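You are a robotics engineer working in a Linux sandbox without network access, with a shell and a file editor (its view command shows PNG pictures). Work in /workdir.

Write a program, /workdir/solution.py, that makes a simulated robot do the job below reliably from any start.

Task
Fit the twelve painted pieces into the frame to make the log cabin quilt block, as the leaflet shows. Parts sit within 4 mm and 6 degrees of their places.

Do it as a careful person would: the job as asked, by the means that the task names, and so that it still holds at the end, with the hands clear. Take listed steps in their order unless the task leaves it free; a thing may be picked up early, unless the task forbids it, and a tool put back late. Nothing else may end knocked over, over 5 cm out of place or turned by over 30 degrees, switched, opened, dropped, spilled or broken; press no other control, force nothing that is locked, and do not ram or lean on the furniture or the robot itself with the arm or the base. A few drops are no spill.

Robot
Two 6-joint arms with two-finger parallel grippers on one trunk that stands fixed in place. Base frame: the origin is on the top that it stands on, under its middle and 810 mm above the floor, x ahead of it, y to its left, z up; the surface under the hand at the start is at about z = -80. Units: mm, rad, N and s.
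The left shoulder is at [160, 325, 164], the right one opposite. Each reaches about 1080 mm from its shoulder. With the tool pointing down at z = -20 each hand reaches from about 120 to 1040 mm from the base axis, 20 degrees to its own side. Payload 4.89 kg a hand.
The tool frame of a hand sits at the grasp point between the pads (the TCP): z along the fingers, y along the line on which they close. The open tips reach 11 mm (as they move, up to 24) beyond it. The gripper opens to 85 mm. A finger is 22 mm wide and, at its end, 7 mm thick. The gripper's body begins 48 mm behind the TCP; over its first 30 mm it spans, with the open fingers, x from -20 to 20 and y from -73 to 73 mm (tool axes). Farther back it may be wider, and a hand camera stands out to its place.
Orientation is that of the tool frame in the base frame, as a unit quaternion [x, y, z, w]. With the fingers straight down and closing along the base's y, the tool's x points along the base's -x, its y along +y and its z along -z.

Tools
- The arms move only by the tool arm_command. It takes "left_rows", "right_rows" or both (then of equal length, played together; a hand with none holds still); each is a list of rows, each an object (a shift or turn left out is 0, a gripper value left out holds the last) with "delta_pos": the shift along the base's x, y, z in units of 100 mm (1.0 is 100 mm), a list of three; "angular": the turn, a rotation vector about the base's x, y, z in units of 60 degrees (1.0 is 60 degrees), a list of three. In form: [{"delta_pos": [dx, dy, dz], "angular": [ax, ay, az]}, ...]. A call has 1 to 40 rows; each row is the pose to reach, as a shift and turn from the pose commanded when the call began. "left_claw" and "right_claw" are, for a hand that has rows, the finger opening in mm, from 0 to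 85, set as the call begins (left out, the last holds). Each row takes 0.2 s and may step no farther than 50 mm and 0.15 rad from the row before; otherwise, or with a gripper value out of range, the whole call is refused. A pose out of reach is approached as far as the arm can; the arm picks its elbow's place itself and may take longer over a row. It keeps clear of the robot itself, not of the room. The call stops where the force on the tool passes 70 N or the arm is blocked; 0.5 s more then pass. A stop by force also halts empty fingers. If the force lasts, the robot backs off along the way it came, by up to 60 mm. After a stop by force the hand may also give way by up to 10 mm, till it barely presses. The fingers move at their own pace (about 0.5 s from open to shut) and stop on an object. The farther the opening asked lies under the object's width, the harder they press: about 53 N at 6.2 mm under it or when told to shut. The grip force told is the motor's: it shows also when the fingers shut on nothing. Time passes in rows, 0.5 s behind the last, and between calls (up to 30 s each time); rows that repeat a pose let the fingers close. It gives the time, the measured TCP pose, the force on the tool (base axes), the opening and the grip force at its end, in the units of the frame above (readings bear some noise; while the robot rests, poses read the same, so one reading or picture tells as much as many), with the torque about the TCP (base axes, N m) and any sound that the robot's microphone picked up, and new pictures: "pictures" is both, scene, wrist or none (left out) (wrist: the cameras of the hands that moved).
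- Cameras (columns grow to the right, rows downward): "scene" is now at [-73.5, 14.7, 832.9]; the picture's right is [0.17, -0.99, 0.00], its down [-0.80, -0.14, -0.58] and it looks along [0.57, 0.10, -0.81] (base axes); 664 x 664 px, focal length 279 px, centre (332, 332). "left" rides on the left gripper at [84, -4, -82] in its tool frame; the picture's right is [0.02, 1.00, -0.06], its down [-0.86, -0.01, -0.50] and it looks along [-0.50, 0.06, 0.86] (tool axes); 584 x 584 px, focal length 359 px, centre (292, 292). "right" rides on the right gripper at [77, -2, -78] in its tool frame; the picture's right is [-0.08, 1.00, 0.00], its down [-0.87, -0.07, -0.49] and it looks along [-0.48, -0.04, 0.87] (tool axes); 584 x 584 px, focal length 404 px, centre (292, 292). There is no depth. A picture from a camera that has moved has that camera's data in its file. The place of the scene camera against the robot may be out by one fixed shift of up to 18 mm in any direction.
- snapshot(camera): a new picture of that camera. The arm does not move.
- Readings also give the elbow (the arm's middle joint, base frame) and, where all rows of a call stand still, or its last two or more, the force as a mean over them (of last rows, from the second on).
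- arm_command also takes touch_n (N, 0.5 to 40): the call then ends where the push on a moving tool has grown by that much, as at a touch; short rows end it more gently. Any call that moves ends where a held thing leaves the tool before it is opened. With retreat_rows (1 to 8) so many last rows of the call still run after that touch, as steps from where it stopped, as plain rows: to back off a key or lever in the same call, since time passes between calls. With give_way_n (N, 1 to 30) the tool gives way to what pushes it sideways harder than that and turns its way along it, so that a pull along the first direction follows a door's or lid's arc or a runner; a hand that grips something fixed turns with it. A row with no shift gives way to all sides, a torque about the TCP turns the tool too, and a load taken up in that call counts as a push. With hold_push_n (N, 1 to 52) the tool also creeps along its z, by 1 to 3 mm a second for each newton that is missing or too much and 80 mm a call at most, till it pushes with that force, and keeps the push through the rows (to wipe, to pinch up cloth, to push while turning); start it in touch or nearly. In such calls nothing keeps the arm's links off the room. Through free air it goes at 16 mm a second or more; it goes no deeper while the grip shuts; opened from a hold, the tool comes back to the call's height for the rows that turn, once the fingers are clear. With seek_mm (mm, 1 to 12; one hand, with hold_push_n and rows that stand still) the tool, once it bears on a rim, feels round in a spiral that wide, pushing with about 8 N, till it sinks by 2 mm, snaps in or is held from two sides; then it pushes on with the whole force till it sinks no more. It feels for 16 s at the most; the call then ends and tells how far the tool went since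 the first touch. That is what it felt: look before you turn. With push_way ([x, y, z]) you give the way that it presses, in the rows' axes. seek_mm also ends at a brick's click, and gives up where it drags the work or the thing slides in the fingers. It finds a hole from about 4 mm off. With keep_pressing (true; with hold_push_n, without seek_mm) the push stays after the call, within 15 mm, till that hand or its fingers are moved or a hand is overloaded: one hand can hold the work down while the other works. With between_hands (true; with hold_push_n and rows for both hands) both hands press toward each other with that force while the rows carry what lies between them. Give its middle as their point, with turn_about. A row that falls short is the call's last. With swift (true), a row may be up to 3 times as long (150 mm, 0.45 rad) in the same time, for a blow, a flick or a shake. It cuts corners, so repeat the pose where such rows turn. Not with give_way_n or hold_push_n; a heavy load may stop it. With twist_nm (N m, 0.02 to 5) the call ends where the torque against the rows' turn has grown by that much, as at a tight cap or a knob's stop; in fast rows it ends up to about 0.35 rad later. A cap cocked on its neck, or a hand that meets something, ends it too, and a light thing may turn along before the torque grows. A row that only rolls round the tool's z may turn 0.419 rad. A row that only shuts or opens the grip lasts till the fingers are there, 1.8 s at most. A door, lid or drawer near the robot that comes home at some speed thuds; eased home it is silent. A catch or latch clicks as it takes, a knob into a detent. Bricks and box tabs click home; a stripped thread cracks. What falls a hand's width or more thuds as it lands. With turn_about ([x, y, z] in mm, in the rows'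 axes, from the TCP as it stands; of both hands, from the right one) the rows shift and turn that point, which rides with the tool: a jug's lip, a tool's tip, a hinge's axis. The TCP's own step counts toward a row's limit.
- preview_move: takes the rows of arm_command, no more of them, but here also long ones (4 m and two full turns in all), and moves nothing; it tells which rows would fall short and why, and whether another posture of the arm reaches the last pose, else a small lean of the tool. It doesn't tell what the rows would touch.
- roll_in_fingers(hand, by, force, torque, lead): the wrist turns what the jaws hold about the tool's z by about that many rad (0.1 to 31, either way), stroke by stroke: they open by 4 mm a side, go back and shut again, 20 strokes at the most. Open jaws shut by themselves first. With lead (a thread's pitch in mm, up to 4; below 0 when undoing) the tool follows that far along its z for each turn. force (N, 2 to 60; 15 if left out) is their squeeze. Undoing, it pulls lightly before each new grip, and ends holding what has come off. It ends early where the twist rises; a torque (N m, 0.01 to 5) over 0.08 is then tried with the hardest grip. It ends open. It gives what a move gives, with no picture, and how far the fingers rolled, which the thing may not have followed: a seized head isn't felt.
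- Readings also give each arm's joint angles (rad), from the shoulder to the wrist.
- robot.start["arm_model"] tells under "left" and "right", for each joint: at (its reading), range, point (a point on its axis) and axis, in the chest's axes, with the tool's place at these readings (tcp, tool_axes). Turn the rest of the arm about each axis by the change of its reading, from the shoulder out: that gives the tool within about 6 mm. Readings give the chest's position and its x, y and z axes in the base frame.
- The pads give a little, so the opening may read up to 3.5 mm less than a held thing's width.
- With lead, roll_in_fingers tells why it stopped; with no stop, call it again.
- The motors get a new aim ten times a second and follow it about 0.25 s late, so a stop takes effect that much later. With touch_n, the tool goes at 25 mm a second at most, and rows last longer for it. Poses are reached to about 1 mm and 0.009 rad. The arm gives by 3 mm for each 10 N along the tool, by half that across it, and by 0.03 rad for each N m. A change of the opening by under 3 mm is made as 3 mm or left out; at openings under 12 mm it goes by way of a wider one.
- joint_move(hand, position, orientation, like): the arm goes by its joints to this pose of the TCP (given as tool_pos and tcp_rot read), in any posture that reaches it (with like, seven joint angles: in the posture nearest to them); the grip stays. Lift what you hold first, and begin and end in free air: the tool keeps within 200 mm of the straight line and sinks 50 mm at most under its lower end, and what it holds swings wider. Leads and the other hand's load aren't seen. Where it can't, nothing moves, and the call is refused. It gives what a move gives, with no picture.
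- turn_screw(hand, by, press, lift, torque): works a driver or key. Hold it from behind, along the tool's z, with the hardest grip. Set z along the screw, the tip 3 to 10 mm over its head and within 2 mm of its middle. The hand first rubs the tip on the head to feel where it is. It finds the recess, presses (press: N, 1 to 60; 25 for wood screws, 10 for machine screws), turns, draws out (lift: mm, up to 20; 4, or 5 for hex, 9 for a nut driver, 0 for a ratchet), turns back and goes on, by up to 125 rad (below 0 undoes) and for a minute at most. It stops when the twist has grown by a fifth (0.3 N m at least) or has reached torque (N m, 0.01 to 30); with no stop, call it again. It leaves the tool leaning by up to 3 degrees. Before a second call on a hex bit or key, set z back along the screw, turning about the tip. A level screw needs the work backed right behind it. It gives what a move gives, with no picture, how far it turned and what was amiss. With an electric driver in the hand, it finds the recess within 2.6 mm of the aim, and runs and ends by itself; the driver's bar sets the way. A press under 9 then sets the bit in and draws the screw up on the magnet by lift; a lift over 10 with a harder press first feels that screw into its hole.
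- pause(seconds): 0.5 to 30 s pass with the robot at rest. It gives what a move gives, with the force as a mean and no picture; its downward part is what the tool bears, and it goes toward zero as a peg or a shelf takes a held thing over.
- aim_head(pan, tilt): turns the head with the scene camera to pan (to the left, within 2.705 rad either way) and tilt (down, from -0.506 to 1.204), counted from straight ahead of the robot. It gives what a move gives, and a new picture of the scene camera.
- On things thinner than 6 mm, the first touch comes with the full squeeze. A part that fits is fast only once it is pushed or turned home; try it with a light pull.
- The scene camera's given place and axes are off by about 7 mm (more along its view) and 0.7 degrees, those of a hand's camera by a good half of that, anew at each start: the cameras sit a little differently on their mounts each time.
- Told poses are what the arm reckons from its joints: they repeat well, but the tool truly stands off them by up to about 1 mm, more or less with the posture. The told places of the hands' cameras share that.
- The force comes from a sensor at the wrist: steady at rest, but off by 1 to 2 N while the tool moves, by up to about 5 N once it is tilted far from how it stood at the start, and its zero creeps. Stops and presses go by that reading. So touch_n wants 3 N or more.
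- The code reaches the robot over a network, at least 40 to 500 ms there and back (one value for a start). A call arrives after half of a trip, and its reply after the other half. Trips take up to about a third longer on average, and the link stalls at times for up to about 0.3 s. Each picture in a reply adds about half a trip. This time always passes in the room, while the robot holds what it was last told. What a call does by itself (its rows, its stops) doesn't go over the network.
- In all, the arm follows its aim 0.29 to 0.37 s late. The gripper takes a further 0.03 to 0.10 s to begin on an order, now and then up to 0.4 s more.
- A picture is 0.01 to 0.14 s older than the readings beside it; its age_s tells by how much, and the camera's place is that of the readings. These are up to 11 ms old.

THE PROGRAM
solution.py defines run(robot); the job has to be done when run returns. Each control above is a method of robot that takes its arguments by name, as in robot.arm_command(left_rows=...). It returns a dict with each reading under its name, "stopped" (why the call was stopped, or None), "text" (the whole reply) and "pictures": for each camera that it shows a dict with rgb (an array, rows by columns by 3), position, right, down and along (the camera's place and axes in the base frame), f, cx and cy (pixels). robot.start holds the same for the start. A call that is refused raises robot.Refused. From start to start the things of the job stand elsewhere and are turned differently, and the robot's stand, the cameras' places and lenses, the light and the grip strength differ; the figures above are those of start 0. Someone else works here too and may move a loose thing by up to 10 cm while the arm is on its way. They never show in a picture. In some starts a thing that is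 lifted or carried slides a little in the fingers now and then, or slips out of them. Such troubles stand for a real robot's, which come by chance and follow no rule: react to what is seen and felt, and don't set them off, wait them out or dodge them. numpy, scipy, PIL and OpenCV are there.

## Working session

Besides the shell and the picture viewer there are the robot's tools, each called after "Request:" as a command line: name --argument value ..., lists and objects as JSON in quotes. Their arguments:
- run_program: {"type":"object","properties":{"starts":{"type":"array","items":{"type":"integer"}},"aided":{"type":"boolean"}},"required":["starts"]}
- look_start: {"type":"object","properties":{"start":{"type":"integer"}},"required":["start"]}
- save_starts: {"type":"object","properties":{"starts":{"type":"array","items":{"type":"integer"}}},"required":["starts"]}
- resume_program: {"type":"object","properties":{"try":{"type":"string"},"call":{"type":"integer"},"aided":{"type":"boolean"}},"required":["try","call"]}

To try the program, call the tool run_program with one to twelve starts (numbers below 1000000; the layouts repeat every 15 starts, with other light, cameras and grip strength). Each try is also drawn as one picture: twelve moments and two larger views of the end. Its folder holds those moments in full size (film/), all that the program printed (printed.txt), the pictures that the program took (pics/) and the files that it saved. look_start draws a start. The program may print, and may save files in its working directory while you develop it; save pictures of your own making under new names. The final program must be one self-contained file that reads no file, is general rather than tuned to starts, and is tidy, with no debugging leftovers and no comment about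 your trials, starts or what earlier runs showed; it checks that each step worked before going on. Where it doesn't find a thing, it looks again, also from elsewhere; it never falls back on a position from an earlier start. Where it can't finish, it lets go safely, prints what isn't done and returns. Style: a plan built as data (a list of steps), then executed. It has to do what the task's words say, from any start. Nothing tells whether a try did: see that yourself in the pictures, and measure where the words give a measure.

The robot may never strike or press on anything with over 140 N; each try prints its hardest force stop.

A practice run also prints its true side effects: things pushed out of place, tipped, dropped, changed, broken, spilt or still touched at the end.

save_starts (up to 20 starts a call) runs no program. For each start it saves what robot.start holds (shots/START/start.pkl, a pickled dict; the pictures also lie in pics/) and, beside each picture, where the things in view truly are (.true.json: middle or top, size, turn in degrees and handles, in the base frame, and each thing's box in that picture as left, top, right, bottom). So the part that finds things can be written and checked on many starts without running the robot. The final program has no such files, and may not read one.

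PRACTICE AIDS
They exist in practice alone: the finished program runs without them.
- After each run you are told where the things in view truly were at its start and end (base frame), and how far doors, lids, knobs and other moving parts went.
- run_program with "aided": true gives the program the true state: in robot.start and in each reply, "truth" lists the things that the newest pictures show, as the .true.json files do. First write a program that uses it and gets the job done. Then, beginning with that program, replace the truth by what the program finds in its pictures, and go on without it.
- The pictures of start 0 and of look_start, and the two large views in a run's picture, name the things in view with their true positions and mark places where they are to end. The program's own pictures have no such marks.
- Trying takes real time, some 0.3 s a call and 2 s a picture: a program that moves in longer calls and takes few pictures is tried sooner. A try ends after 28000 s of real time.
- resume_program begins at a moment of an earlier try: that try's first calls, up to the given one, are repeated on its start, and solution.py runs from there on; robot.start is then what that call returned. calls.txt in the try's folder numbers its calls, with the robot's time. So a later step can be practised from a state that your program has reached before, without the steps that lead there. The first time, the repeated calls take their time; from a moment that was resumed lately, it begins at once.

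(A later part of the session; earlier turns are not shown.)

```bash
cd /workdir && cat src/e_things.py src/f_grip.py
```

```text
# ---------------------------------------------------------------- the table, the leaflet and the pieces

LEAFLET_SLOPE, LEAFLET_ASPECT = np.pi / 3, 0.72


def table_tint(frame, views):
    """The table's blueness and greenness, taken from around the frame."""
    square = np.array([heading(angle) for angle in np.arange(0, 2 * np.pi, 0.03)])
    square /= np.abs(square).max(1, keepdims=True)
    points = frame.point(np.vstack([square * (JIG_OUT + gap) for gap in (10, 30, 50)]) + TABLE_TOP * UP)
    return np.median(np.vstack([view.colour(points)[view.shows(points)] for view in views]) @ TINT, axis=0)


def bareness(views, tint, points):
    """For each point, the count of pictures that show bare table there, less those that show something else."""
    total = 0.0
    for view in views:
        off = np.linalg.norm(sample(view.tint, view.project(points)) - tint, axis=-1)
        total = total + view.shows(points) * np.clip((0.045 - off) / 0.015, -1, 1)
    return total


def find_leaflet(frame, views, tint):
    """The leaning leaflet north of the frame, as a box that takes in its stand."""
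    def card(distance, yaw):
        axes = frame.axes @ turn(yaw * UP) @ turn([LEAFLET_SLOPE, 0, 0])
        return Pose(frame.world([0, distance, TABLE_TOP + 5]), axes)

    def profile(cards, xs, ys):
        points = np.array([[c.world([[x, y, 0] for y in ys]) for x in xs] for c in cards])
        return np.clip(bareness(views, tint, points), -1, 1).mean(-1)

    cards = [card(*place) for place in product(np.arange(140, 340, 4.0), np.arange(-0.4, 0.4, 0.02))]
    xs = np.arange(-120, 121, 30.0)
    lower_edge = (profile(cards, xs, [-9, -5, -2]) - profile(cards, xs, [2, 5, 9, 30])).mean(1)
    best = cards[lower_edge.argmax()]
    xs = np.arange(-400, 400, 2.0)
    paper = -np.cumsum(profile([best], xs, [5, 10, 20, 30, 45, 60])[0])
    length = xs[None] - xs[:, None]
    cover = (paper[None] - paper[:, None]) * (length > 360) * (length < 480)
    left, right = xs[list(np.unravel_index(cover.argmax(), cover.shape))]
    if lower_edge.max() < 1.0 or cover.max() < 120:
        raise Trouble("the leaflet doesn't show")
    half = np.array([1, LEAFLET_ASPECT, 0.5]) * (right - left) / 2
    return Box(best.world([(left + right) / 2, half[1], -half[2]]), best.axes, half)


def box_edges(box, view, others=()):
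    """The points in view on a box's upper and lower edges, in its own axes, with their tangents and edge numbers."""
    eye = view.camera().at
    points, tangents, numbers = [], [], []
    for number, (axis, sign, level) in enumerate(product((0, 1), (-1, 1), (1, -1))):
        if level > 0 or sign * box.local(eye)[axis] > box.half[axis]:
            count = int(np.sqrt(box.half[1 - axis]) * (2.2 if level > 0 else 1.1))
            row = np.full((count, 3), float(level))
            row[:, axis], row[:, 1 - axis] = sign, np.linspace(-1, 1, count) * (1 - 3.5 / box.half[1 - axis])
            points.append(row * (box.half - BEVEL))
            tangents += [np.eye(3)[1 - axis]] * count
            numbers += [number] * count
    points = np.vstack(points)
    shown = view.shows(box.world(points), others)
    return points[shown], np.array(tangents)[shown], np.array(numbers)[shown]


def fit_box(box, views, spread, reaches, others=()):
    """Fits a box to its edges. spread: how far it may shift along and turn about its own axes."""
    def moved(x):
        return box.carries(Box(x[:3], turn(x[3:]), box.half))

    def edges(x, view):
        trial = moved(x)
        points, tangents, _ = box_edges(trial, view, others)
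        return points, trial.world(points), tangents @ trial.axes.T

    x, _ = fit_edges(views, edges, lambda x, view, keys: view.project(moved(x).world(keys)), np.zeros(6), spread, reaches)
    return moved(x)


def support(box, view, others=()):
    """For a box's two ends and two flanks, the share of the outline that lies on an edge; NaN where it is hidden."""
    points, tangents, numbers = box_edges(box, view, others)
    if not len(points):
        return np.full(4, np.nan)
    pixels, normals, good = view.find_edges(box.world(points), tangents @ box.axes.T, 2.5)
    misses = [np.abs(((pixels - view.project(box.world(points * [1, 1, z]))) * normals).sum(1)) for z in (1, -1)]
    hits = good * np.clip(1.5 - np.minimum(misses[0], misses[1] + 0.6) / 1.2, 0, 1)
    weights = np.where(numbers % 2, 0.6, 1.0)
    counts = np.bincount(numbers // 2, weights, 4)
    return np.where(counts >= 3, np.bincount(numbers // 2, weights * hits, 4) / np.maximum(counts, 1), np.nan)


def paint_of(tints):
    """From tints against the table's: True for blue paint, False for light paint, None for anything else."""
    blueness, greenness = np.median(tints, axis=0)
    if np.percentile(tints[:, 0], 15) > 0.055 and greenness < -0.05:
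        return True
    even = np.percentile(np.linalg.norm(tints - [blueness, greenness], axis=1), 85) < 0.035
    if even and -0.2 < blueness < 0.05 and np.hypot(blueness, greenness) > 0.033 and -0.22 < greenness < 0.05:
        return False
    return None


def paint_on(box, view, tint):
    points = box.world(np.array(list(product(np.linspace(-0.75, 0.75, 12), (-0.5, 0, 0.5), [1]))) * box.half)
    points = points[view.shows(points)]
    return paint_of(sample(view.tint, view.project(points)) - tint) if len(points) > 3 else None


def patches(view, tint):
    """The outlines of the evenly coloured patches in a picture that may be paint."""
    def slope(image):
        return np.sqrt(sum(cv2.Sobel(image, -1, dx, 1 - dx) ** 2 for dx in (0, 1)).sum(-1))

    shading, hue = slope(cv2.GaussianBlur(view.log @ VIVID, (0, 0), 1.0)), slope(view.tint)
    masks = [shading < level * np.median(shading) for level in (3.5, 2, 6)] + [hue < 2.5 * np.median(hue)]
    masks.append(cv2.erode(view.tint[..., 0], np.ones((5, 5))) > tint[0] + 0.06)
    for mask in masks:
        _, labels, stats, _ = cv2.connectedComponentsWithStats(np.uint8(mask * view.past_gripper()), connectivity=4)
        for label in np.flatnonzero((stats[1:, 4] > 60) & (stats[1:, 4] < 60000)) + 1:
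            left, top, width, height = stats[label, :4]
            window = np.s_[top - 2:top + height + 2, left - 2:left + width + 2]
            patch = labels[window] == label
            if paint_of(view.tint[window][patch] - tint) is not None:
                patch = cv2.dilate(np.uint8(patch), cv2.getStructuringElement(cv2.MORPH_ELLIPSE, (5, 5)))
                yield cv2.findContours(patch, cv2.RETR_EXTERNAL, cv2.CHAIN_APPROX_SIMPLE)[0][0][:, 0] + [left - 2, top - 2]


def guess_boxes(view, outline, frame):
    """Boxes that a patch may be the top of, with or without the faces toward the camera."""
    eye = view.camera().at
    for foot, on_side in product((TABLE_TOP, -6, 1, 8, THICK), (False, True)):
        height = 2 * piece_half(1, frame.scale, on_side)[2]
        flat = np.float32(view.on_level(outline, frame.level(foot) + height)[:, :2])
        middle, size, angle = cv2.minAreaRect(flat)
        top = np.array([*middle, frame.level(foot) + height])
        if cv2.contourArea(flat) < 0.72 * np.prod(size) or not view.looks_down_on(top):
            return
        for quarter, units in product((0, 1), range(1, 8)):
            axes, half = turn(UP * np.radians(angle + 90 * quarter)), piece_half(units, frame.scale, on_side)
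            ray = (top - eye) @ axes
            spare, slack = np.roll(size, quarter) - 2 * half[:2], 3 + 0.03 * half[:2]
            if (spare > -slack).all() and (spare < height * np.abs(ray[:2] / ray[2]) + slack).all():
                yield units, Box(top + axes @ [*(np.sign(ray[:2]) * np.maximum(spare, 0) / 2), -half[2]], axes, half)


def match(piece, box, view, tint, others=()):
    """How well a picture shows this piece in this place, from 0 to 1; NaN if the place isn't wholly in view."""
    shares = support(box, view, others)
    return (0.7 * shares.mean() + 0.3 * shares.min()) * (paint_on(box, view, tint) == piece.blue)


def candidates(view, frame, tint, known):
    """The pieces that one picture seems to show besides the known boxes, as (match, piece, box)."""
    kinds = {(piece.units, piece.blue): piece for piece in PIECES}
    found, known = [], list(known)
    for outline in patches(view, tint):
        behind = view.on_level(outline.mean(0), frame.level(TABLE_TOP))
        if np.abs(frame.local(behind)).max() > 520:
            continue
        for units, box in guess_boxes(view, outline, frame):
            if any(other.hides(view.camera().at, box.at) for other in known):
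                continue
            on_table = box.at[2] - box.half[2] < frame.level(TABLE_TOP + 1)
            box = fit_box(box, [view], [4, 4, 2, 0.01, 0.01, 0.1] if on_table else LOOSE, [4, 2.5, 1.5])
            piece = kinds.get((units, paint_on(box, view, tint)))
            merit = match(piece, box, view, tint) if piece else 0.0
            if merit > 0.65:
                found.append((merit, piece, box))
            if merit > 0.95 and on_table:
                known.append(replace(box, half=box.half + 30 * UP))
    return found


LOOSE = [5, 5, 4, 0.08, 0.08, 0.1]


def overlap(box, other):
    spine = box.world(np.linspace(-1, 1, 15)[:, None] * [box.half[0] - 6, 0, 0])
    return other.distance(spine).min() < 3


def find_pieces(views, frame, tint, leaflet, expected, seated):
    """The loose pieces in these pictures, as {piece: (box, count of pictures that agree)}.

    expected: where pieces were last known to be. seated: those that are in their slots already.
    """
    others = [leaflet, *seated.values(), *frame.solids()[:5]]
    guesses = sorted((c for view in views for c in candidates(view, frame, tint, [leaflet, *seated.values()])),
                     key=lambda entry: -entry[0])
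    tried, weighed = [], []
    for piece, box in [*expected.items(), *(guess[1:] for guess in guesses)]:
        alike = [b for p, b in tried if p == piece and b.half[2] == box.half[2]]
        if piece in seated or any(np.abs(b.distance(box.corners())).max() < 2 for b in alike):
            continue
        facing = [view for view in views if view.looks_down_on(box.top) and view.shows(box.corners()).any()]
        showing = [view for view in facing if paint_on(box, view, tint) == piece.blue]
        fitted = fit_box(box, showing, LOOSE, [6, 4, 2.5, 1.5], others)
        tried += [(piece, box), (piece, fitted)]
        matches = np.array([match(piece, fitted, view, tint, others) for view in facing])
        aloft = abs(fitted.corners()[:, 2].min() - frame.level(TABLE_TOP)) > 5
        weighed.append((np.nansum(np.maximum(matches - 0.6, -0.25)) - 0.1 * aloft, piece, fitted, (matches > 0.65).sum()))
    found = {}
    for merit, piece, box, agreeing in sorted(weighed, key=lambda entry: -entry[0]):
        taken = [*others[1:], *(other for other, _ in found.values())]
        if merit > 0.1 and piece not in found and not any(overlap(box, other) for other in taken):
            found[piece] = box, agreeing
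    return found


def at_rest(box, frame):
    """The box laid exactly flat, if it is seen lying about flat on the table or in the frame."""
    ends = 2 * box.half[0] * abs(box.axes[2, 0])
    inside = np.abs(frame.local(box.at)[:2]).max() < RIM_IN * frame.scale
    height = frame.level(0 if inside else TABLE_TOP) + box.half[2]
    if ends > 3 or box.tilt > 0.1 or abs(box.at[2] - height) > (2 if inside else 3):
        return box
    return Box(np.r_[box.top[:2], height], turn(UP * bearing(box.axes[:, 0])), box.half)


def misfit(box, slot):
    """How far a box is shifted along a slot's axes, and the angle by which it is turned or tilted against it."""
    seen = slot.sees(box)
    period = np.pi if box.half[0] > 1.5 * box.half[1] else np.pi / 2
    return seen.at, np.hypot(wrap(bearing(seen.axes[:, 0]), period), seen.tilt)


def held_piece(piece, box, view, tint):
    """Where the hand camera shows a piece that is gripped across and may have slid along the pads."""
    quarter = UP * np.pi / 2 * (abs(box.axes[:, 0] @ view.tool.axes[:, 0]) < 0.5)
    box = box.turned(quarter)
    fits = [fit_box(box.shifted(box.axes @ [along, 0, down]).turned([0, pitch, 0]), [view],
                    [3, 1, 0.7, 0.003, 0.02, 0.01], [8, 5, 3, 2])
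            for along, down, pitch in product((0, -4, 4, -8, 8), (0, -2), (0, -0.07, 0.07))]
    merits = [np.nan_to_num(support(fit, view)[:2], nan=0.7).sum() for fit in fits]
    best = 0 if merits[0] > max(merits) - 0.3 else np.argmax(merits)
    DEBUG('held', best, support(fits[best], view))
    if merits[best] < 1.2 or paint_on(fits[best], view, tint) == (not piece.blue):
        raise Trouble("it doesn't sit right in the fingers")
    return fits[best].turned(-quarter)
# ---------------------------------------------------------------- grips

GRIP_DEPTH = 4.3        # the fingers hold only so much of a piece, which lets it sink below the rim beside its neighbours


@dataclass(frozen=True)
class Grip:
    hand: Pose
    width: float        # of the piece between the pads
    opening: float
    square: bool        # straight from above and across a piece that lies flat, so that it can go into the frame


def clearance(points, obstacles):
    return min(box.distance(points).min() for box in obstacles)


def grips(box, arm, obstacles):
    """The grips on a box that the arm can reach with the fingers clear, the best first."""
    scale, flat = min(box.half[1:]) * 2 / THICK, box.half[2] < box.half[1]
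    obstacles = [other for other in obstacles if other.distance(box.at) < 250]
    options = []
    for quarter in range(4):
        length, width = 2 * np.roll(box.half[:2], quarter)
        base = box.turned(UP * quarter * np.pi / 2)
        twist = abs(wrap(bearing(base.axes[:, 0]) - bearing(box.at - arm.base)))
        alongs = [along for along in np.arange(-80, 81, 8.0) if abs(along) < length / 2 - 7 and width < 78]
        for along, pitch, roll, margin in product(alongs, np.radians(np.arange(-60, 61, 10)),
                                                  np.radians([0, -8, 8, -14, 14, -20, 20]), (5.0, 2.5)):
            square = flat and not pitch and not roll and width < 1.1 * UNIT * scale and abs(along) < 0.2 * length + 3
            cost = (abs(along) + 2 * max(length / 2 + along - 80, 0)) / 40 + 0.05 * twist + 2 / margin
            options.append((cost + 2 * abs(pitch) + 8 * abs(roll) + 3 * (not square),
                            base, width, along, pitch, roll, margin, square))
    for _, base, width, along, pitch, roll, margin, square in sorted(options, key=lambda option: option[0]):
        axes = turn([roll, 0, 0]) @ turn([0, pitch, 0]) @ hand_axes(0)
        opening = min(width + 2 * margin + 8 * abs(roll), 85)
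        tips = gripper_outline(opening)[:, :2] - [0, 0, tip_reach(width)]
        deepest = 2 * box.half[2] - 2 + (tips @ axes.T)[..., 2].min()
        depth = GRIP_DEPTH * scale if square else min(deepest, 10 if flat else 6)
        tip = np.array([along, -np.tan(roll) * 3, box.half[2] - depth])
        hand = base.carries(Pose(tip - axes[:, 2] * tip_reach(width), axes))
        if arm.posture(hand) and clearance(hand.world(gripper_outline(opening)), obstacles) > margin / 2 - 0.5:
            if all(arm.room(hand.shifted(way)) > 8 for way in (0, -40 * hand.axes[:, 2], 60 * UP)):
                yield Grip(hand, width, opening, square)
```

```bash
cd /workdir && cat src/g_job.py dev_tail.py off.py pv.py ed.py
```

```text
# ---------------------------------------------------------------- the job

SURVEY = [(260, -90), (260, 140), (-270, 150), (-270, -90)]       # places to look at, around the frame
SEARCH = SURVEY + [(0, -110), (0, 120), (400, 0), (-400, 0), (380, 260), (-370, 270)]


class Builder:
    """What is known of the table, and the steps of the job."""

    def __init__(self, robot):
        self.robot = robot
        self.arms = [Arm(robot, side) for side in ("left", "right")]
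        self.arm = self.frame = self.tint = None
        self.overviews = []     # pictures of the table from high up
        self.places = {}        # where each loose piece was last seen
        self.seated = {}        # where each fitted piece lies

    # ---- looking

    def travel(self, goal, **options):
        self.arm.travel(goal, self.frame.at + 130 * UP, **options)

    def look(self, target, distance, yaw=None, aside=(0, 0)):
        """Takes a picture of a point. aside: where the camera stands instead, along the tool's x and y."""
        arm = self.arm
        outward = heading(bearing(target - arm.base))
        yaw = yaw_and_lean(arm.aim.axes)[0] if yaw is None else yaw
        sight = np.array([82 - aside[0], -aside[1], -80]) + distance * np.array([-np.sin(0.35), 0, np.cos(0.35)])
        ways = product((0, 0.6, -0.6, 1.2, -1.2, 2, -2, np.pi), np.arange(0, 0.9, 0.17), (0, 0.2, 0.4))
        for twist, out, north in sorted(ways, key=lambda way: abs(way[0]) + 2 * way[1] + 2 * way[2]):
            axes = hand_axes(yaw + twist, np.cross(out * outward + north * self.frame.axes[:, 1], UP))
            pose = Pose(target - axes @ sight, axes)
            if arm.room(pose) > 20 and not (arm.leaflet and arm.leaflet.hides(pose.world([82, 0, -80]), target)):
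                self.travel(pose, claw=85, picture=True)
                return arm.view()
        raise Trouble("the camera can't get there")

    def look_twice(self, target, distance, yaw=None):
        return [self.look(target, distance, yaw, np.array(aside) * distance) for aside in ((0.16, 0.25), (-0.12, -0.25))]

    def note_frame(self, views, box):
        """Follows the frame, which has some play in its jig. box: a piece that hides part of it."""
        frame = follow_frame(self.frame, views, [box, *self.seated.values(), self.frame.centre_square])
        self.seated = {piece: frame.carries(self.frame.sees(box)) for piece, box in self.seated.items()}
        DEBUG('  frame moved', self.frame.local(frame.at), round(1e3 * bearing(self.frame.sees(frame).axes[:, 0]), 1))
        self.frame = frame

    def note_pieces(self, views):
        """Updates the places of the loose pieces. Returns for each one seen the count of pictures that agree."""
        found = find_pieces(views, self.frame, self.tint, self.arm.leaflet, self.places, self.seated)
        for piece, (box, agreeing) in found.items():
            if agreeing > 1 or piece not in self.places:
                self.places[piece] = at_rest(box, self.frame)
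        return found

    def look_closely(self, piece):
        """Tells whether two close pictures show the piece about where it was last seen."""
        for _ in range(3):
            box = self.places[piece]
            yaw = yaw_and_lean(self.arm.aim.axes)[0]
            yaw += wrap(bearing(box.axes[:, 0]) - yaw, np.pi if piece.units > 1 else np.pi / 2)
            views = self.look_twice(box.top, 190 + 12 * piece.units, yaw)
            if np.abs(self.frame.local(box.at)).max() < RIM_OUT:
                self.note_frame(views, box)
            found = self.note_pieces(views)
            if piece not in found:
                break
            self.places[piece] = at_rest(found[piece][0], self.frame)
            if found[piece][1] > 1:
                return True
        del self.places[piece]
        return False

    def locate(self, piece):
        """Finds a piece: where it was last seen, or else wherever it is now."""
        last = self.places[piece].at if piece in self.places else self.arm.aim.at
        if piece in self.places and self.look_closely(piece):
            return self.places[piece]
        targets = [self.frame.world([x, y, 0]) for x, y in SEARCH]
        targets = [np.r_[last[:2], self.frame.at[2]]] + sorted(targets, key=lambda target: np.linalg.norm(target - last))
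        for (distance, twist), target in product(((390, 0.0), (300, 1.2), (340, -1.2)), targets):
            try:
                self.note_pieces([self.look(target, distance, bearing(target - self.arm.base) + twist)])
                if piece in self.places and self.look_closely(piece):
                    return self.places[piece]
            except Trouble:
                self.places.pop(piece, None)
        raise Impossible(f"the {piece.name} is nowhere to be seen")

    def obstacles(self, piece):
        table = self.frame.box([0, 0, TABLE_TOP - 50], [2000, 2000, 50])
        return [table, *self.frame.solids(), *(box for p, box in {**self.places, **self.seated}.items() if p != piece)]

    # ---- getting ready

    def raise_hands(self):
        for arm in self.arms:
            arm.move(arm.aim.shifted(UP * max(HIGH - arm.aim.at[2], 0)))

    def scene_pictures(self):
        yield self.robot.start["pictures"]["scene"]
        for pan in (0.0, 0.6, -0.6):
            yield self.robot.aim_head(pan=pan, tilt=0.85)["pictures"]["scene"]

    def find_frame(self):
        """Spots the frame from the head, brings the nearer hand over it and draws the other one back."""
        for near in (near for shot in self.scene_pictures() for near in likely_frames(View(shot))):
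            self.arm, idle = sorted(self.arms, key=lambda arm: np.linalg.norm(arm.base - near))
            rest = idle.base + 360 * heading(bearing(idle.aim.at - idle.base))
            idle.move(Pose(np.r_[rest[:2], HIGH], idle.aim.axes))
            near[2] = ROUGH_TOP
            self.frame = Frame(near, np.eye(3), 1.0)
            self.overviews = [self.look(near, 420, bearing(near - self.arm.base))]
            frame = find_frame(self.overviews[0], near)
            if frame:
                self.frame = frame
                return
        raise Impossible("the frame is nowhere to be seen")

    def refit_frame(self, views, top=None):
        self.frame, share = fit_frame(self.frame, views, self.arm.mount, [7, 5, 4, 3, 2, 2], top)
        if share < 0.6:
            raise Trouble("the pictures of the frame don't agree")

    def survey(self):
        """Finds the hanger and the leaflet in pictures from high up."""
        arm, top = self.arm, self.frame.centre_square.top
        outward = bearing(top - arm.base)
        views = self.overviews = [self.overviews[0], self.look(top, 380, outward - 1.5), self.look(top, 320, outward + 1.5)]
        tops = [find_centre_square(view, top, 60) for view in views]
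        if not all(tops):
            raise Trouble("the centre square doesn't show")
        self.frame = align_camera(self.frame, views, [found[0] for found in tops], arm.mount)
        self.refit_frame(views)
        self.frame = face_hanger(self.frame, views)
        for x, y in SURVEY:
            views.append(self.look(self.frame.world([x, y, 0]), 410, outward))
        self.refit_frame(views)
        self.tint = table_tint(self.frame, views)
        arm.leaflet = find_leaflet(self.frame, views, self.tint)

    def measure(self):
        """Measures the frame from close by and by touch, and with that the places of the pieces."""
        arm, top = self.arm, self.frame.centre_square.top
        views = self.overviews + [self.look(top, 170, bearing(top - arm.base) + twist) for twist in (-1.5, 1.5)]
        self.refit_frame(views)
        above = Pose(self.frame.centre_square.top + (tip_reach(0) + 20) * UP, arm.aim.axes)
        arm.move(above, claw=0)
        touched = arm.feel(above.shifted(-35 * UP))
        height = arm.pose.at[2] - tip_reach(0)
        arm.move(above.shifted(30 * UP))
        if not touched:
            raise Trouble("the fingers missed the centre square")
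        self.refit_frame(views, height)
        arm.leaflet = find_leaflet(self.frame, views, self.tint)
        self.note_pieces(self.overviews)

    # ---- handling a piece

    def pick(self, piece, grip):
        """Takes the piece, after a last look from just above it, and lifts it."""
        arm, box = self.arm, self.places[piece]
        back = -30 * grip.hand.axes[:, 2]
        self.travel(grip.hand.shifted(back + 35 * UP))
        arm.move(grip.hand.shifted(back), claw=grip.opening, picture=True)
        view, others = arm.view(), self.obstacles(piece)[1:]
        seen = fit_box(box, [view], [2, 2, 0.2, 0.002, 0.002, 0.03], [8, 5, 3, 2], others)
        if paint_on(seen, view, self.tint) == (not piece.blue) or np.nansum(support(seen, view, others) - 0.5) < 0.6:
            raise Trouble("it isn't where it was")
        hand = seen.carries(box.sees(grip.hand))
        arm.feel(hand.shifted(0.6 * back), hand)
        if np.linalg.norm(arm.pose.at - hand.at) > 2.5:
            raise Trouble("something is in the fingers' way")
        arm.set_claw(0)
        if abs(arm.reading("width") - grip.width - 1) > 5:
            raise Trouble("the fingers didn't close on it")
        arm.load = arm.pose.sees(seen)
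        del self.places[piece]
        lift = max(self.frame.level(THICK) - seen.corners()[:, 2].min(), 0) + (14 if grip.square else 30)
        self.carry(arm.aim.shifted(lift * UP), step=15)

    def carry(self, *goals, **options):
        if not self.arm.move(*goals, **options):
            raise Trouble(f"the move ended early: {self.arm.reply['stopped']}")
        self.check_hold()

    def check_hold(self):
        if self.arm.reading("width") < 10:
            raise Trouble("it slipped out of the fingers")

    def release(self, piece, margin=4):
        """Opens the fingers and draws them back."""
        arm = self.arm
        self.places[piece] = arm.pose.carries(arm.load)
        arm.set_claw(min(arm.reading("width") + 2 * margin, 85))
        arm.load = None
        back = arm.aim.shifted(-25 * arm.aim.axes[:, 2])
        arm.move(back, back.shifted(35 * UP), step=15)

    def spots(self, piece, grip):
        """Bare places on the table where this grip can set the piece down for a square grip, the nearest first."""
        arm, frame, box = self.arm, self.frame, self.places[piece]
        load, obstacles = grip.hand.sees(box), self.obstacles(piece)[1:]
        on_side = box.half[2] > box.half[1]
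        grid = level_grid(frame.at, 400, 20, frame.level(TABLE_TOP) + box.half[2]).reshape(-1, 3)
        grid = grid[np.abs(np.linalg.norm((grid - arm.base)[:, :2], axis=1) - 630) < 240]
        for other in obstacles + [arm.leaflet]:
            grid = grid[other.distance(grid) > 32]
        options = product(grid, np.radians(np.arange(-90, 91, 15)), (-0.85, 0.85) if on_side else (0,))
        for at, twist, roll in sorted(options, key=lambda o: np.linalg.norm(o[0] - box.at) + 150 * abs(o[1])):
            spot = Box(at, turn(UP * (bearing(box.axes[:, 0]) + twist)), box.half)
            around = spot.footprint(25 if on_side else 10)
            if clearance(around + 2 * UP, obstacles + [arm.leaflet]) < 10:
                continue
            held = spot.turned([roll, 0, 0])
            hand = held.shifted(UP * (around[0, 2] - held.corners()[:, 2].min())).holder(load)
            fingers = hand.world(gripper_outline(grip.opening))
            if (min(arm.room(hand), arm.room(hand.shifted(60 * UP))) > 8 and clearance(fingers, obstacles) > 5
                    and fingers[..., 2].min() > around[0, 2] and self.is_table(around)):
                lying = replace(spot, half=piece_half(piece.units, frame.scale))
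                if any(again.square for again in islice(grips(lying, arm, obstacles), 1)):
                    yield hand

    def is_table(self, points):
        return (bareness(self.overviews, self.tint, points) > 0).mean() > 0.97

    def bring_within_reach(self, piece, options):
        """Sets a piece down flat where the hand can take it squarely. One on its side is tipped over on the way."""
        arm = self.arm
        for grip in islice(options, 12):
            for hand in self.spots(piece, grip):
                self.pick(piece, grip)
                self.travel(hand.shifted(65 * UP))
                self.carry(hand.shifted(28 * UP), step=15)
                arm.feel(hand.shifted(-4 * UP))
                self.check_hold()
                return self.release(piece, 5)
        raise Trouble("there is no room to set it down")

    def insert(self, piece):
        """Lowers the held piece beside its slot, slides it against the block and sets it down."""
        arm, k = self.arm, self.frame.scale
        load = replace(arm.load, at=arm.load.at * [1, 0, 1], axes=arm.load.axes.round())
        hover = self.frame.slot(piece)
        hover = hover.shifted(hover.axes @ [0, 7, THICK * k + 9])
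        loads = [load.turned(UP * angle) for angle in np.arange(0, 6, np.pi if piece.units > 1 else np.pi / 2)]
        loads = [load for load in loads if min(arm.room(hover.holder(load).shifted(-z * UP)) for z in (0, 25)) > 3]
        if not loads:
            raise Impossible("the arm can't reach the slot")
        load = min(loads, key=lambda load: abs(arm.posture(hover.holder(load))[1] - arm.posture(arm.aim)[1]))
        self.travel(hover.holder(load), picture=True)
        self.check_hold()
        view = arm.view()
        held = held_piece(piece, arm.pose.carries(load), view, self.tint)
        arm.load = load = arm.pose.sees(held)
        self.note_frame([view], held)
        frame, slot = self.frame, self.frame.slot(piece)
        DEBUG('load', load.at, turn_vector(load.axes @ load.axes.round().T) * 1e3)

        def hand(along, out, up, pitch=0.0):
            return slot.shifted(slot.axes @ [along, out, up]).turned([0, pitch, 0]).holder(load)

        ends = [end for end in (-1, 1) if np.abs(frame.local(slot.world([end * slot.half[0], 0, 0]))).max() > 80 * k]
        along, over_rim = -1.0 * sum(ends), RIM_TOP * k + 3
        if arm.feel(hand(along, 7, THICK * k + 4), hand(along, 7, over_rim)):
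            raise Trouble("something lies beside its slot")
        outermost = max(np.abs(piece.slot)) > 2.5
        arm.feel(hand(along, -4 if outermost else -0.5, over_rim), step=1.5)
        out = slot.local(arm.aim.world(load.at))[1]
        DEBUG('in', slot.local(arm.pose.world(load.at)), arm.reading('contact_force'))
        if len(ends) == 2:
            arm.move(hand(-3, out, over_rim), hand(-3, out, RIM_TOP * k + 0.7, 0.045), step=2)
            arm.feel(hand(3, out, RIM_TOP * k + 0.7, 0.045), step=0.7)
            DEBUG('end', slot.local(arm.pose.world(load.at)), arm.reading('contact_force'))
            along = slot.local(arm.pose.world(load.at))[0] - 0.3
            arm.move(hand(along, out, RIM_TOP * k - 0.7, 0.025))
            arm.feel(hand(along, out, RIM_TOP * k - 2.8), hand(along, out, 0), step=0.7)
        else:
            arm.feel(hand(along, out, 0), step=1.5)
        DEBUG('down', slot.local(arm.pose.world(load.at)), arm.reading('contact_force'), 'tip', round(arm.pose.at[2] - 23.7 - frame.level(THICK), 1))
        self.check_hold()
        self.release(piece)
        self.places[piece] = slot

    def push(self, slot, start, end):
        """Pushes with the shut fingers, just below the block's top, between two places in a slot's axes."""
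        arm = self.arm
        yaw = yaw_and_lean(arm.aim.axes)[0]
        yaws = yaw + wrap(bearing(slot.axes[:, 0]) - yaw, np.pi) + np.array([0, np.pi])
        start, end = (slot.world([*place, slot.half[2] - 6 + tip_reach(0)]) for place in (start, end))
        axes = max((hand_axes(yaw) for yaw in yaws), key=lambda axes: min(arm.room(Pose(start, axes)), 5))
        self.travel(Pose(start + 30 * UP, axes), claw=0)
        if arm.feel(Pose(start, axes)):
            raise Trouble("there is no room for the fingers")
        arm.feel(Pose(end, axes), step=1.5)
        DEBUG('pushed', slot.local(arm.pose.at), slot.local(end))
        back = arm.aim.shifted(3 * unit(start - end))
        arm.move(back, back.shifted(35 * UP), step=10)

    def nudge(self, piece):
        """Pushes a piece that lies close to its slot home: lengthwise if need be, then against the block."""
        slot = self.frame.slot(piece)
        box = slot.sees(self.places[piece])
        if abs(box.at[0]) > 1.5 or abs(box.axes[2, 0]) * box.half[0] > 1.5:
            raised = box.axes[2, 0] * box.axes[0, 0] * box.half[0]
            end = np.sign(raised if abs(raised) > 1.5 else box.at[0])
            reach = (end * box.corners()[:, 0]).max() + FINGER / 2
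            self.push(slot, (end * (reach + 5), box.at[1]), (end * (slot.half[0] + FINGER / 2 - abs(raised) / 2), box.at[1]))
        self.push(slot, (0, box.corners()[:, 1].max() + 15), (0, slot.half[1] + 3))
        self.places[piece] = slot

    def let_go(self, piece):
        """Gets the hand free and clear after a step that went wrong."""
        arm = self.arm
        if arm.load is None:
            if arm.aim.at[2] < self.frame.at[2] + 90:
                arm.set_claw(min(arm.reading("width") + 6, 85))
                arm.move(arm.aim.shifted(-30 * arm.aim.axes[:, 2] + 30 * UP), step=15)
            return
        if arm.reading("width") > 10:
            arm.feel(arm.aim.shifted(UP * (self.frame.level(TABLE_TOP) - arm.pose.carries(arm.load).corners()[:, 2].min())))
        self.release(piece)

    def fit(self, piece):
        """Works on a piece until pictures show it in its slot."""
        for _ in range(10):
            try:
                box = self.locate(piece)
                shift, angle = misfit(box, self.frame.slot(piece))
                DEBUG(piece.name, shift, round(np.degrees(angle), 1), round(np.degrees(box.tilt), 1))
                flat = box.half[2] < box.half[1]
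                if flat and np.abs(shift).max() < 2.2 and angle < 0.04 and box.tilt < 0.02:
                    self.seated[piece] = self.places.pop(piece)
                    return
                if flat and (np.abs(shift) < [10, 12, 9]).all() and angle < 0.35 and box.corners()[:, 2].max() < self.frame.level(THICK + 11):
                    self.nudge(piece)
                    continue
                options = grips(box, self.arm, self.obstacles(piece))
                grip = next(options, None)
                if grip is None:
                    raise Impossible("no grip")
                if grip.square:
                    self.pick(piece, grip)
                    self.insert(piece)
                else:
                    self.bring_within_reach(piece, chain([grip], options))
            except Trouble as trouble:
                print(f"The {piece.name}: {trouble}.")
                self.let_go(piece)
        raise Impossible(f"the {piece.name} won't go into its slot")

    def withdraw(self):
        self.travel(Pose(np.r_[self.frame.at[:2], HIGH], hand_axes(yaw_and_lean(self.arm.aim.axes)[0])))


PLAN = [
    ("raise the hands", Builder.raise_hands),
    ("find the frame", Builder.find_frame),
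    ("survey the table", Builder.survey),
    ("measure the frame", Builder.measure),
    *((f"fit the {piece.name}", Builder.fit, piece) for piece in PIECES),
    ("take the hand away", Builder.withdraw),
]


def run(robot):
    builder = Builder(robot)
    for number, (_, action, *arguments) in enumerate(PLAN):
        try:
            action(builder, *arguments)
        except (Trouble, Impossible, robot.Refused) as trouble:
            print(f"Stopped: {trouble}. Not done: {', '.join(step[0] for step in PLAN[number:])}.")
            return
    print("The block is complete.")


class _Log:
    def __init__(s, robot):
        s._r = robot; s.log = [('start', {}, robot.start)]; s.start = robot.start; s.Refused = robot.Refused
    def __getattr__(s, n):
        f = getattr(s._r, n)
        def g(**k):
            r = f(**k); s.log.append((n, k, r)); return r
        return g
_run = run
_B = []
_init = Builder.__init__
def _init2(s, r): _init(s, r); _B.append(s)
Builder.__init__ = _init2
def run(robot):
    import pickle, builtins, time
    r = _Log(robot)
    dbg = open('debug.txt', 'w')
    def both(*a):
        builtins.print(f'[{len(r.log)-1}]', *a); DEBUG('**', *a)
    globals()['print'] = both
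    globals()['DEBUG'] = lambda *a: builtins.print(f'[{len(r.log)-1}]', *a, file=dbg, flush=True)
    np.set_printoptions(precision=2, suppress=True, linewidth=170)
    try:
        _run(r)
    finally:
        for n, k, rep in r.log:
            for p in rep['pictures'].values():
                p['png'] = cv2.imencode('.png', p.pop('rgb'))[1]
        pickle.dump(r.log, open('log.pkl', 'wb'))
        b = _B[0]
        if b.arm and b.arm.leaflet:
            t = lambda x: (x.at, x.axes, x.half)
            pickle.dump(dict(frame=(b.frame.at, b.frame.axes, b.frame.scale), mount=b.arm.mount, tint=b.tint, side=b.arm.side, leaflet=t(b.arm.leaflet),
                             seated={PIECES.index(p): t(x) for p, x in b.seated.items()}, places={PIECES.index(p): t(x) for p, x in b.places.items()}), open('state.pkl', 'wb'))
        builtins.print('cpu', round(time.process_time()))
import glob, pickle, os, re, sys
def load_src(g):
    for f in sorted(glob.glob('/workdir/src/*.py')): exec(compile(open(f).read(), f, 'exec'), g)
load_src(globals())
np.set_printoptions(precision=2, suppress=True, linewidth=170)
RUNS = {int(re.search(r'start(\d+)', d).group(1)): d for d in sorted(glob.glob('/workdir/runs/00[89]*') + glob.glob('/workdir/runs/010*'))}
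def pose_of(r, side): return Pose(np.array(r[side+'_tool_pos']), Rotation.from_quat(r[side+'_tcp_rot']).as_matrix())
def load(s):
    log = pickle.load(open((RUNS[s] if s in RUNS else s) + '/log.pkl', 'rb'))
    side = [list(r['pictures'])[0] for n, k, r in log[1:] if r['pictures']][0]
    mount = np.zeros(8)
    views = [View(r['pictures'][side], mount, pose_of(r, side), r[side+'_width']) for n, k, r in log[1:] if side in r['pictures']]
    top = [pose_of(r, side).at[2] - 23.7 for n, k, r in log[1:] if 'touch_n' in k][0]
    truth = {}
    for n, k, r in log:
        for t in r.get('truth') or []:
            truth[(t['name'], tuple(t.get('centre', t.get('top', ()))))] = t
    return log, side, mount, views, top, list(truth.values())
def disp(v, gain=1.3, z=1):
    im = np.clip(v.rgb * gain, 0, 255).astype(np.uint8)
    return cv2.resize(im, None, fx=z, fy=z, interpolation=cv2.INTER_CUBIC) if z != 1 else im.copy()
def dots(im, px, col, z=1, r=1):
    for p in px.reshape(-1, 2): cv2.circle(im, tuple(np.round(((p + .5) * z - .5) * 16).astype(int)), r * 12, col, -1, cv2.LINE_AA, 4)
def lines(im, px, col, z=1, closed=True):
    cv2.polylines(im, [np.round(((np.clip(px, -3000, 3000) + .5) * z - .5) * 16).astype(np.int32)], closed, col, 1, cv2.LINE_AA, 4)
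def save(name, ims, cols=1):
    if not isinstance(ims, list): ims = [ims]
    h = max(i.shape[0] for i in ims); w = max(i.shape[1] for i in ims)
    W = np.zeros((h * ((len(ims) + cols - 1) // cols), w * cols, 3), np.uint8)
    for k, i in enumerate(ims):
        if i.ndim == 2: i = np.repeat(i[..., None], 3, 2)
        W[k // cols * h:k // cols * h + i.shape[0], k % cols * w:k % cols * w + i.shape[1]] = np.clip(i, 0, 255)
    cv2.imwrite('/workdir/v/' + name + '.png', W[..., ::-1])
def fitted(s):
    log, side, mount, V, top, truth = load(s)
    at, axes, k, m = pickle.load(open('/workdir/fits.pkl', 'rb'))[s]
    mount[:] = m
    return log, side, mount, V, truth, Frame(at, axes, k)
def true_boxes(truth, k):
    """truth boxes with piece index (by length, order within the same length is by list order and not known)"""
    out = []
    for t in truth:
        if t['name'].startswith('painted'):
            n = round(t['size'][0] / k / 24)
            half = np.array([24 * n - .5, 23.5, 18]) * k / 2
            if 60 < t['tilt'] < 120: half = half[[0, 2, 1]]
            out.append((n, Box(np.array(t['centre']), turn(UP * np.radians(t['yaw'])), half), t['tilt']))
    return out
def draw_box(im, v, b, col, z=1, label=None):
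    q = np.array([[-1,-1,1],[1,-1,1],[1,1,1],[-1,1,1]])
    lines(im, v.project(b.world(q * b.half)), col, z)
    if label: cv2.putText(im, label, tuple((v.project(b.top) * z).astype(int)), 0, .4, (255,255,0), 1)
def true_k(truth, k0):
    ks = np.arange(k0 - .02, k0 + .02, .0001); ok = np.ones(len(ks), bool)
    for t in truth:
        if t['name'].startswith('painted'):
            n = round(t['size'][0] / k0 / 24); nom = [24 * n - .5, 23.5, 18]
        elif t['name'] == 'block frame': nom = [204, 230]
        else: continue
        for a, b in zip(nom, t['size']): ok &= np.abs(a * ks - b) <= .51
    return ks[ok].mean(), np.ptp(ks[ok]) / 2
DEBUG = lambda *a: None
class Run:
    def __init__(s, d):
        d = sorted(glob.glob(f'/workdir/runs/{d}*'))[-1] if not os.path.isdir(f'/workdir/runs/{d}') else f'/workdir/runs/{d}'
        s.dir = d; s.log = pickle.load(open(d + '/log.pkl', 'rb')); st = pickle.load(open(d + '/state.pkl', 'rb'))
        s.frame = Frame(*st['frame']); s.mount = st['mount']; s.tint = st['tint']; s.side = st['side']; s.leaflet = Box(*st['leaflet'])
        s.seated = {PIECES[i]: Box(*b) for i, b in st['seated'].items()}; s.places = {PIECES[i]: Box(*b) for i, b in st['places'].items()}
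        s.pics = [i for i, (n, k, r) in enumerate(s.log) if s.side in r['pictures']]
    def view(s, i):
        r = s.log[i][2]; p = dict(r['pictures'][s.side]); p['rgb'] = cv2.imdecode(p['png'], 1)
        return View(p, s.mount, pose_of(r, s.side), r[s.side + '_width'])
    def pose(s, i): return pose_of(s.log[i][2], s.side)
    def show(s, a, b):
        for i in range(a, b + 1):
            n, k, r = s.log[i]
            print(i, r['time_s'], len(k.get(s.side + '_rows', [])), {a: round(b, 1) for a, b in k.items() if isinstance(b, float)}, s.frame.local(s.pose(i).world([0, 0, 23.7])), yaw_and_lean(s.pose(i).axes)[1][:2] * 1e3, r[s.side + '_contact_force'], r[s.side + '_width'], r[s.side + '_finger_force'], (r['stopped'] or '')[:70], '*' * len(r['pictures']))
from off import *
R=Run(sys.argv[1]);a,b=int(sys.argv[2]),int(sys.argv[3]);R.show(a,b)
ims=[]
for i in R.pics:
    if a<=i<=b:
        im=disp(R.view(i));cv2.putText(im,str(i),(5,20),0,.6,(255,255,0));ims.append(im)
save('a',ims,3)
def sub(f,a,b):
    f='/workdir/'+f; s=open(f).read(); assert s.count(a)==1,(f,a,s.count(a)); open(f,'w').write(s.replace(a,b))
def cut(f,a,b,new):
    """replace from a up to (not including) b; b None = to the end"""
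    f='/workdir/'+f; s=open(f).read(); assert s.count(a)==1,(f,a,s.count(a)); i=s.index(a); j=len(s) if b is None else s.index(b,i+1); open(f,'w').write(s[:i]+new+s[j:])
```

```bash
cd /workdir && ls runs | tail -8; python3 pv.py 013_start28 80 96; cat runs/013_start28/debug.txt | head -60; cat runs/013_start28/printed.txt | tail -30; ls runs/013_start28
```

```text
009_start26
009_start27
009_start28
010_start29
011_start28
012_start28
013_start20
013_start28
80 252.0 13 {'right_claw': 85.0} [269.2  -67.13 112.97] [0.18 1.99] [-0.3, -0.1, 0.9] 84.9 0.2  *
81 254.3 6 {'right_claw': 85.0} [ 314.3  -189.06  113.57] [-1.63  4.16] [0.2, 0.0, 0.9] 84.9 0.0  *
82 260.5 20 {} [ 295.32 -137.28   72.27] [ 0.28 -1.98] [0.4, 0.2, 1.3] 84.9 0.1  
83 262.3 5 {} [ 291.55 -128.66   66.47] [-0.36 -3.98] [-0.2, 0.5, 0.8] 84.9 0.0  
84 264.0 4 {'right_claw': 33.0} [ 291.8  -128.56   30.67] [-0.18 -1.99] [-0.6, -0.3, 0.7] 32.9 0.5  *
85 268.1 15 {'touch_n': 4.0} [ 292.   -128.55    0.47] [-0.18 -1.99] [-0.1, 0.0, 1.0] 32.9 0.5  
86 270.2 4 {'right_claw': 0.0} [ 291.9  -128.55    0.57] [-0.19 -1.99] [0.5, 0.7, 1.6] 22.8 93.2  
87 272.3 6 {} [ 291.9  -128.55   44.87] [-0.19 -1.99] [-0.1, 0.0, 0.2] 22.8 93.1  
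88 275.1 11 {} [ 0.34 30.9  40.07] [0.06 4.  ] [0.0, 0.1, 0.5] 0.0 73.3 stopped in row 11 (right hand): the held thing left the tool; the comm *
89 277.2 4 {'right_claw': 8.0} [ 0.29 31.1  39.97] [0.03 2.  ] [0.0, 0.2, 0.1] 8.1 0.1  
90 279.7 8 {} [  0.59  31.21 100.17] [0.03 2.  ] [0.1, -0.2, -0.3] 8.1 0.0  
91 281.6 5 {'right_claw': 85.0} [ 32.25 -25.2  152.77] [0.03 2.  ] [0.0, 0.0, 0.3] 84.9 0.1  *
92 283.9 6 {'right_claw': 85.0} [-31.37  87.61 153.47] [0.03 2.  ] [0.4, 0.0, 0.0] 84.9 0.0  *
93 290.9 6 {'right_claw': 85.0} [ 50.2   46.56 262.57] [-2.82  5.67] [-0.4, -0.1, 0.4] 84.9 0.1  *
94 295.4 7 {'right_claw': 85.0} [112.56 -36.52 145.47] [-0.79  1.84] [-0.8, -0.6, 1.2] 84.9 0.1  *
95 297.7 6 {'right_claw': 85.0} [-13.7   -6.73 145.27] [-1.57  3.68] [-0.9, 0.1, 0.6] 84.9 0.0  *
96 303.9 8 {'right_claw': 85.0} [ 52.05 128.76 262.57] [ 0. -0.] [-0.2, 0.7, 0.7] 84.9 0.1  *
[19] white square [-28.54 134.26 -12.7 ] 32.0 0.0
[25] held 0 [0.92 1.    nan  nan]
[25]   frame moved [-0.17 -0.17  0.  ] -0.5
[25] load [-0.19  0.   28.37] [ 0.03 -5.1  -0.41]
[27] in [-0.09 -0.4   9.53] [-0.4, -0.8, -0.5]
[28] down [-0.19 -0.4   3.93] [-0.1, -0.3, 1.1] tip -0.2
[32]   frame moved [0.01 0.18 0.  ] 1.0
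[32] white square [-3.36  1.54  0.  ] 6.5 0.0
[35] pushed [-22.95   1.18  26.29] [-22.48   1.54  26.5 ]
[39] pushed [-0.22 16.15 26.69] [-0.   14.48 26.5 ]
[42]   frame moved [-0.66  0.04 -0.  ] -0.2
[42] white square [-0.25 -0.31  0.  ] 0.1 0.0
[44] white strip [  65.1  -204.68  -12.7 ] 89.1 0.0
[51] held 0 [0.97 1.    nan  nan]
[51]   frame moved [ 0.12 -0.43  0.  ] -0.8
[51] load [ 0.66 -0.02 28.28] [-0.01 -4.36  0.05]
[53] in [ 0.33 -0.34 10.21] [-0.5, 0.3, 1.2]
[54] down [-0.17 -0.15  4.31] [0.2, 0.6, 1.3] tip 0.1
[58]   frame moved [-0.01  0.29  0.  ] 0.0
[58] white strip [0.46 3.3  0.  ] 3.4 0.0
[61] pushed [-0.07 16.05 26.59] [ 0.   14.48 26.5 ]
[64]   frame moved [-0.    0.72 -0.  ] 0.5
[64] white strip [ 0.42 -0.35  0.  ] 0.1 0.0
[66] short light blue strip [-137.76   19.07  -12.7 ] 27.3 0.0
[72] held 0 [1.   0.97 0.77  nan]
[72]   frame moved [0.05 0.11 0.  ] 0.7
[72] load [-0.01  0.06 28.57] [ 0.01 -5.27  0.01]
[74] in [ 0.2  -0.14  9.62] [0.4, 0.4, 1.0]
[75] down [ 0.26 -0.18  3.72] [0.2, -0.3, 0.9] tip -0.2
[79]   frame moved [-0.1   0.04  0.  ] -0.5
[79] short light blue strip [-0.37  0.11  0.  ] 0.2 0.0
[81] long light blue strip [ 291.91 -152.22  -12.7 ] 9.1 0.0
[88] ** The long light blue strip: the arm was held up: stopped in row 11 (right hand): the held thing left the tool; the commanded pose is now the measured one.
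[92]   frame moved [0.19 0.01 0.  ] -1.5
[95]   frame moved [-0.25 -0.21  0.  ] 1.5
[99]   frame moved [ 0.17 -0.21  0.  ] 0.4
[112]   frame moved [-0.09  0.33  0.  ] -0.4
[122]   frame moved [ 0.   -0.31  0.  ] -0.4
[125]   frame moved [-0.07  0.05  0.  ] -0.0
[134] ** Stopped: the long light blue strip is nowhere to be seen. Not done: fit the long light blue strip, fit the short cream strip, fit the long cream strip, fit the short blue strip, fit the long blue strip, fit the short grey strip, fit the long grey strip, fit the short navy strip, fit the long navy strip, take the hand away.
[88] The long light blue strip: the arm was held up: stopped in row 11 (right hand): the held thing left the tool; the commanded pose is now the measured one.
[134] Stopped: the long light blue strip is nowhere to be seen. Not done: fit the long light blue strip, fit the short cream strip, fit the long cream strip, fit the short blue strip, fit the long blue strip, fit the short grey strip, fit the long grey strip, fit the short navy strip, fit the long navy strip, take the hand away.
cpu 119
calls.txt
debug.txt
film
film.png
log.pkl
pics
printed.txt
solution.py
state.pkl
```

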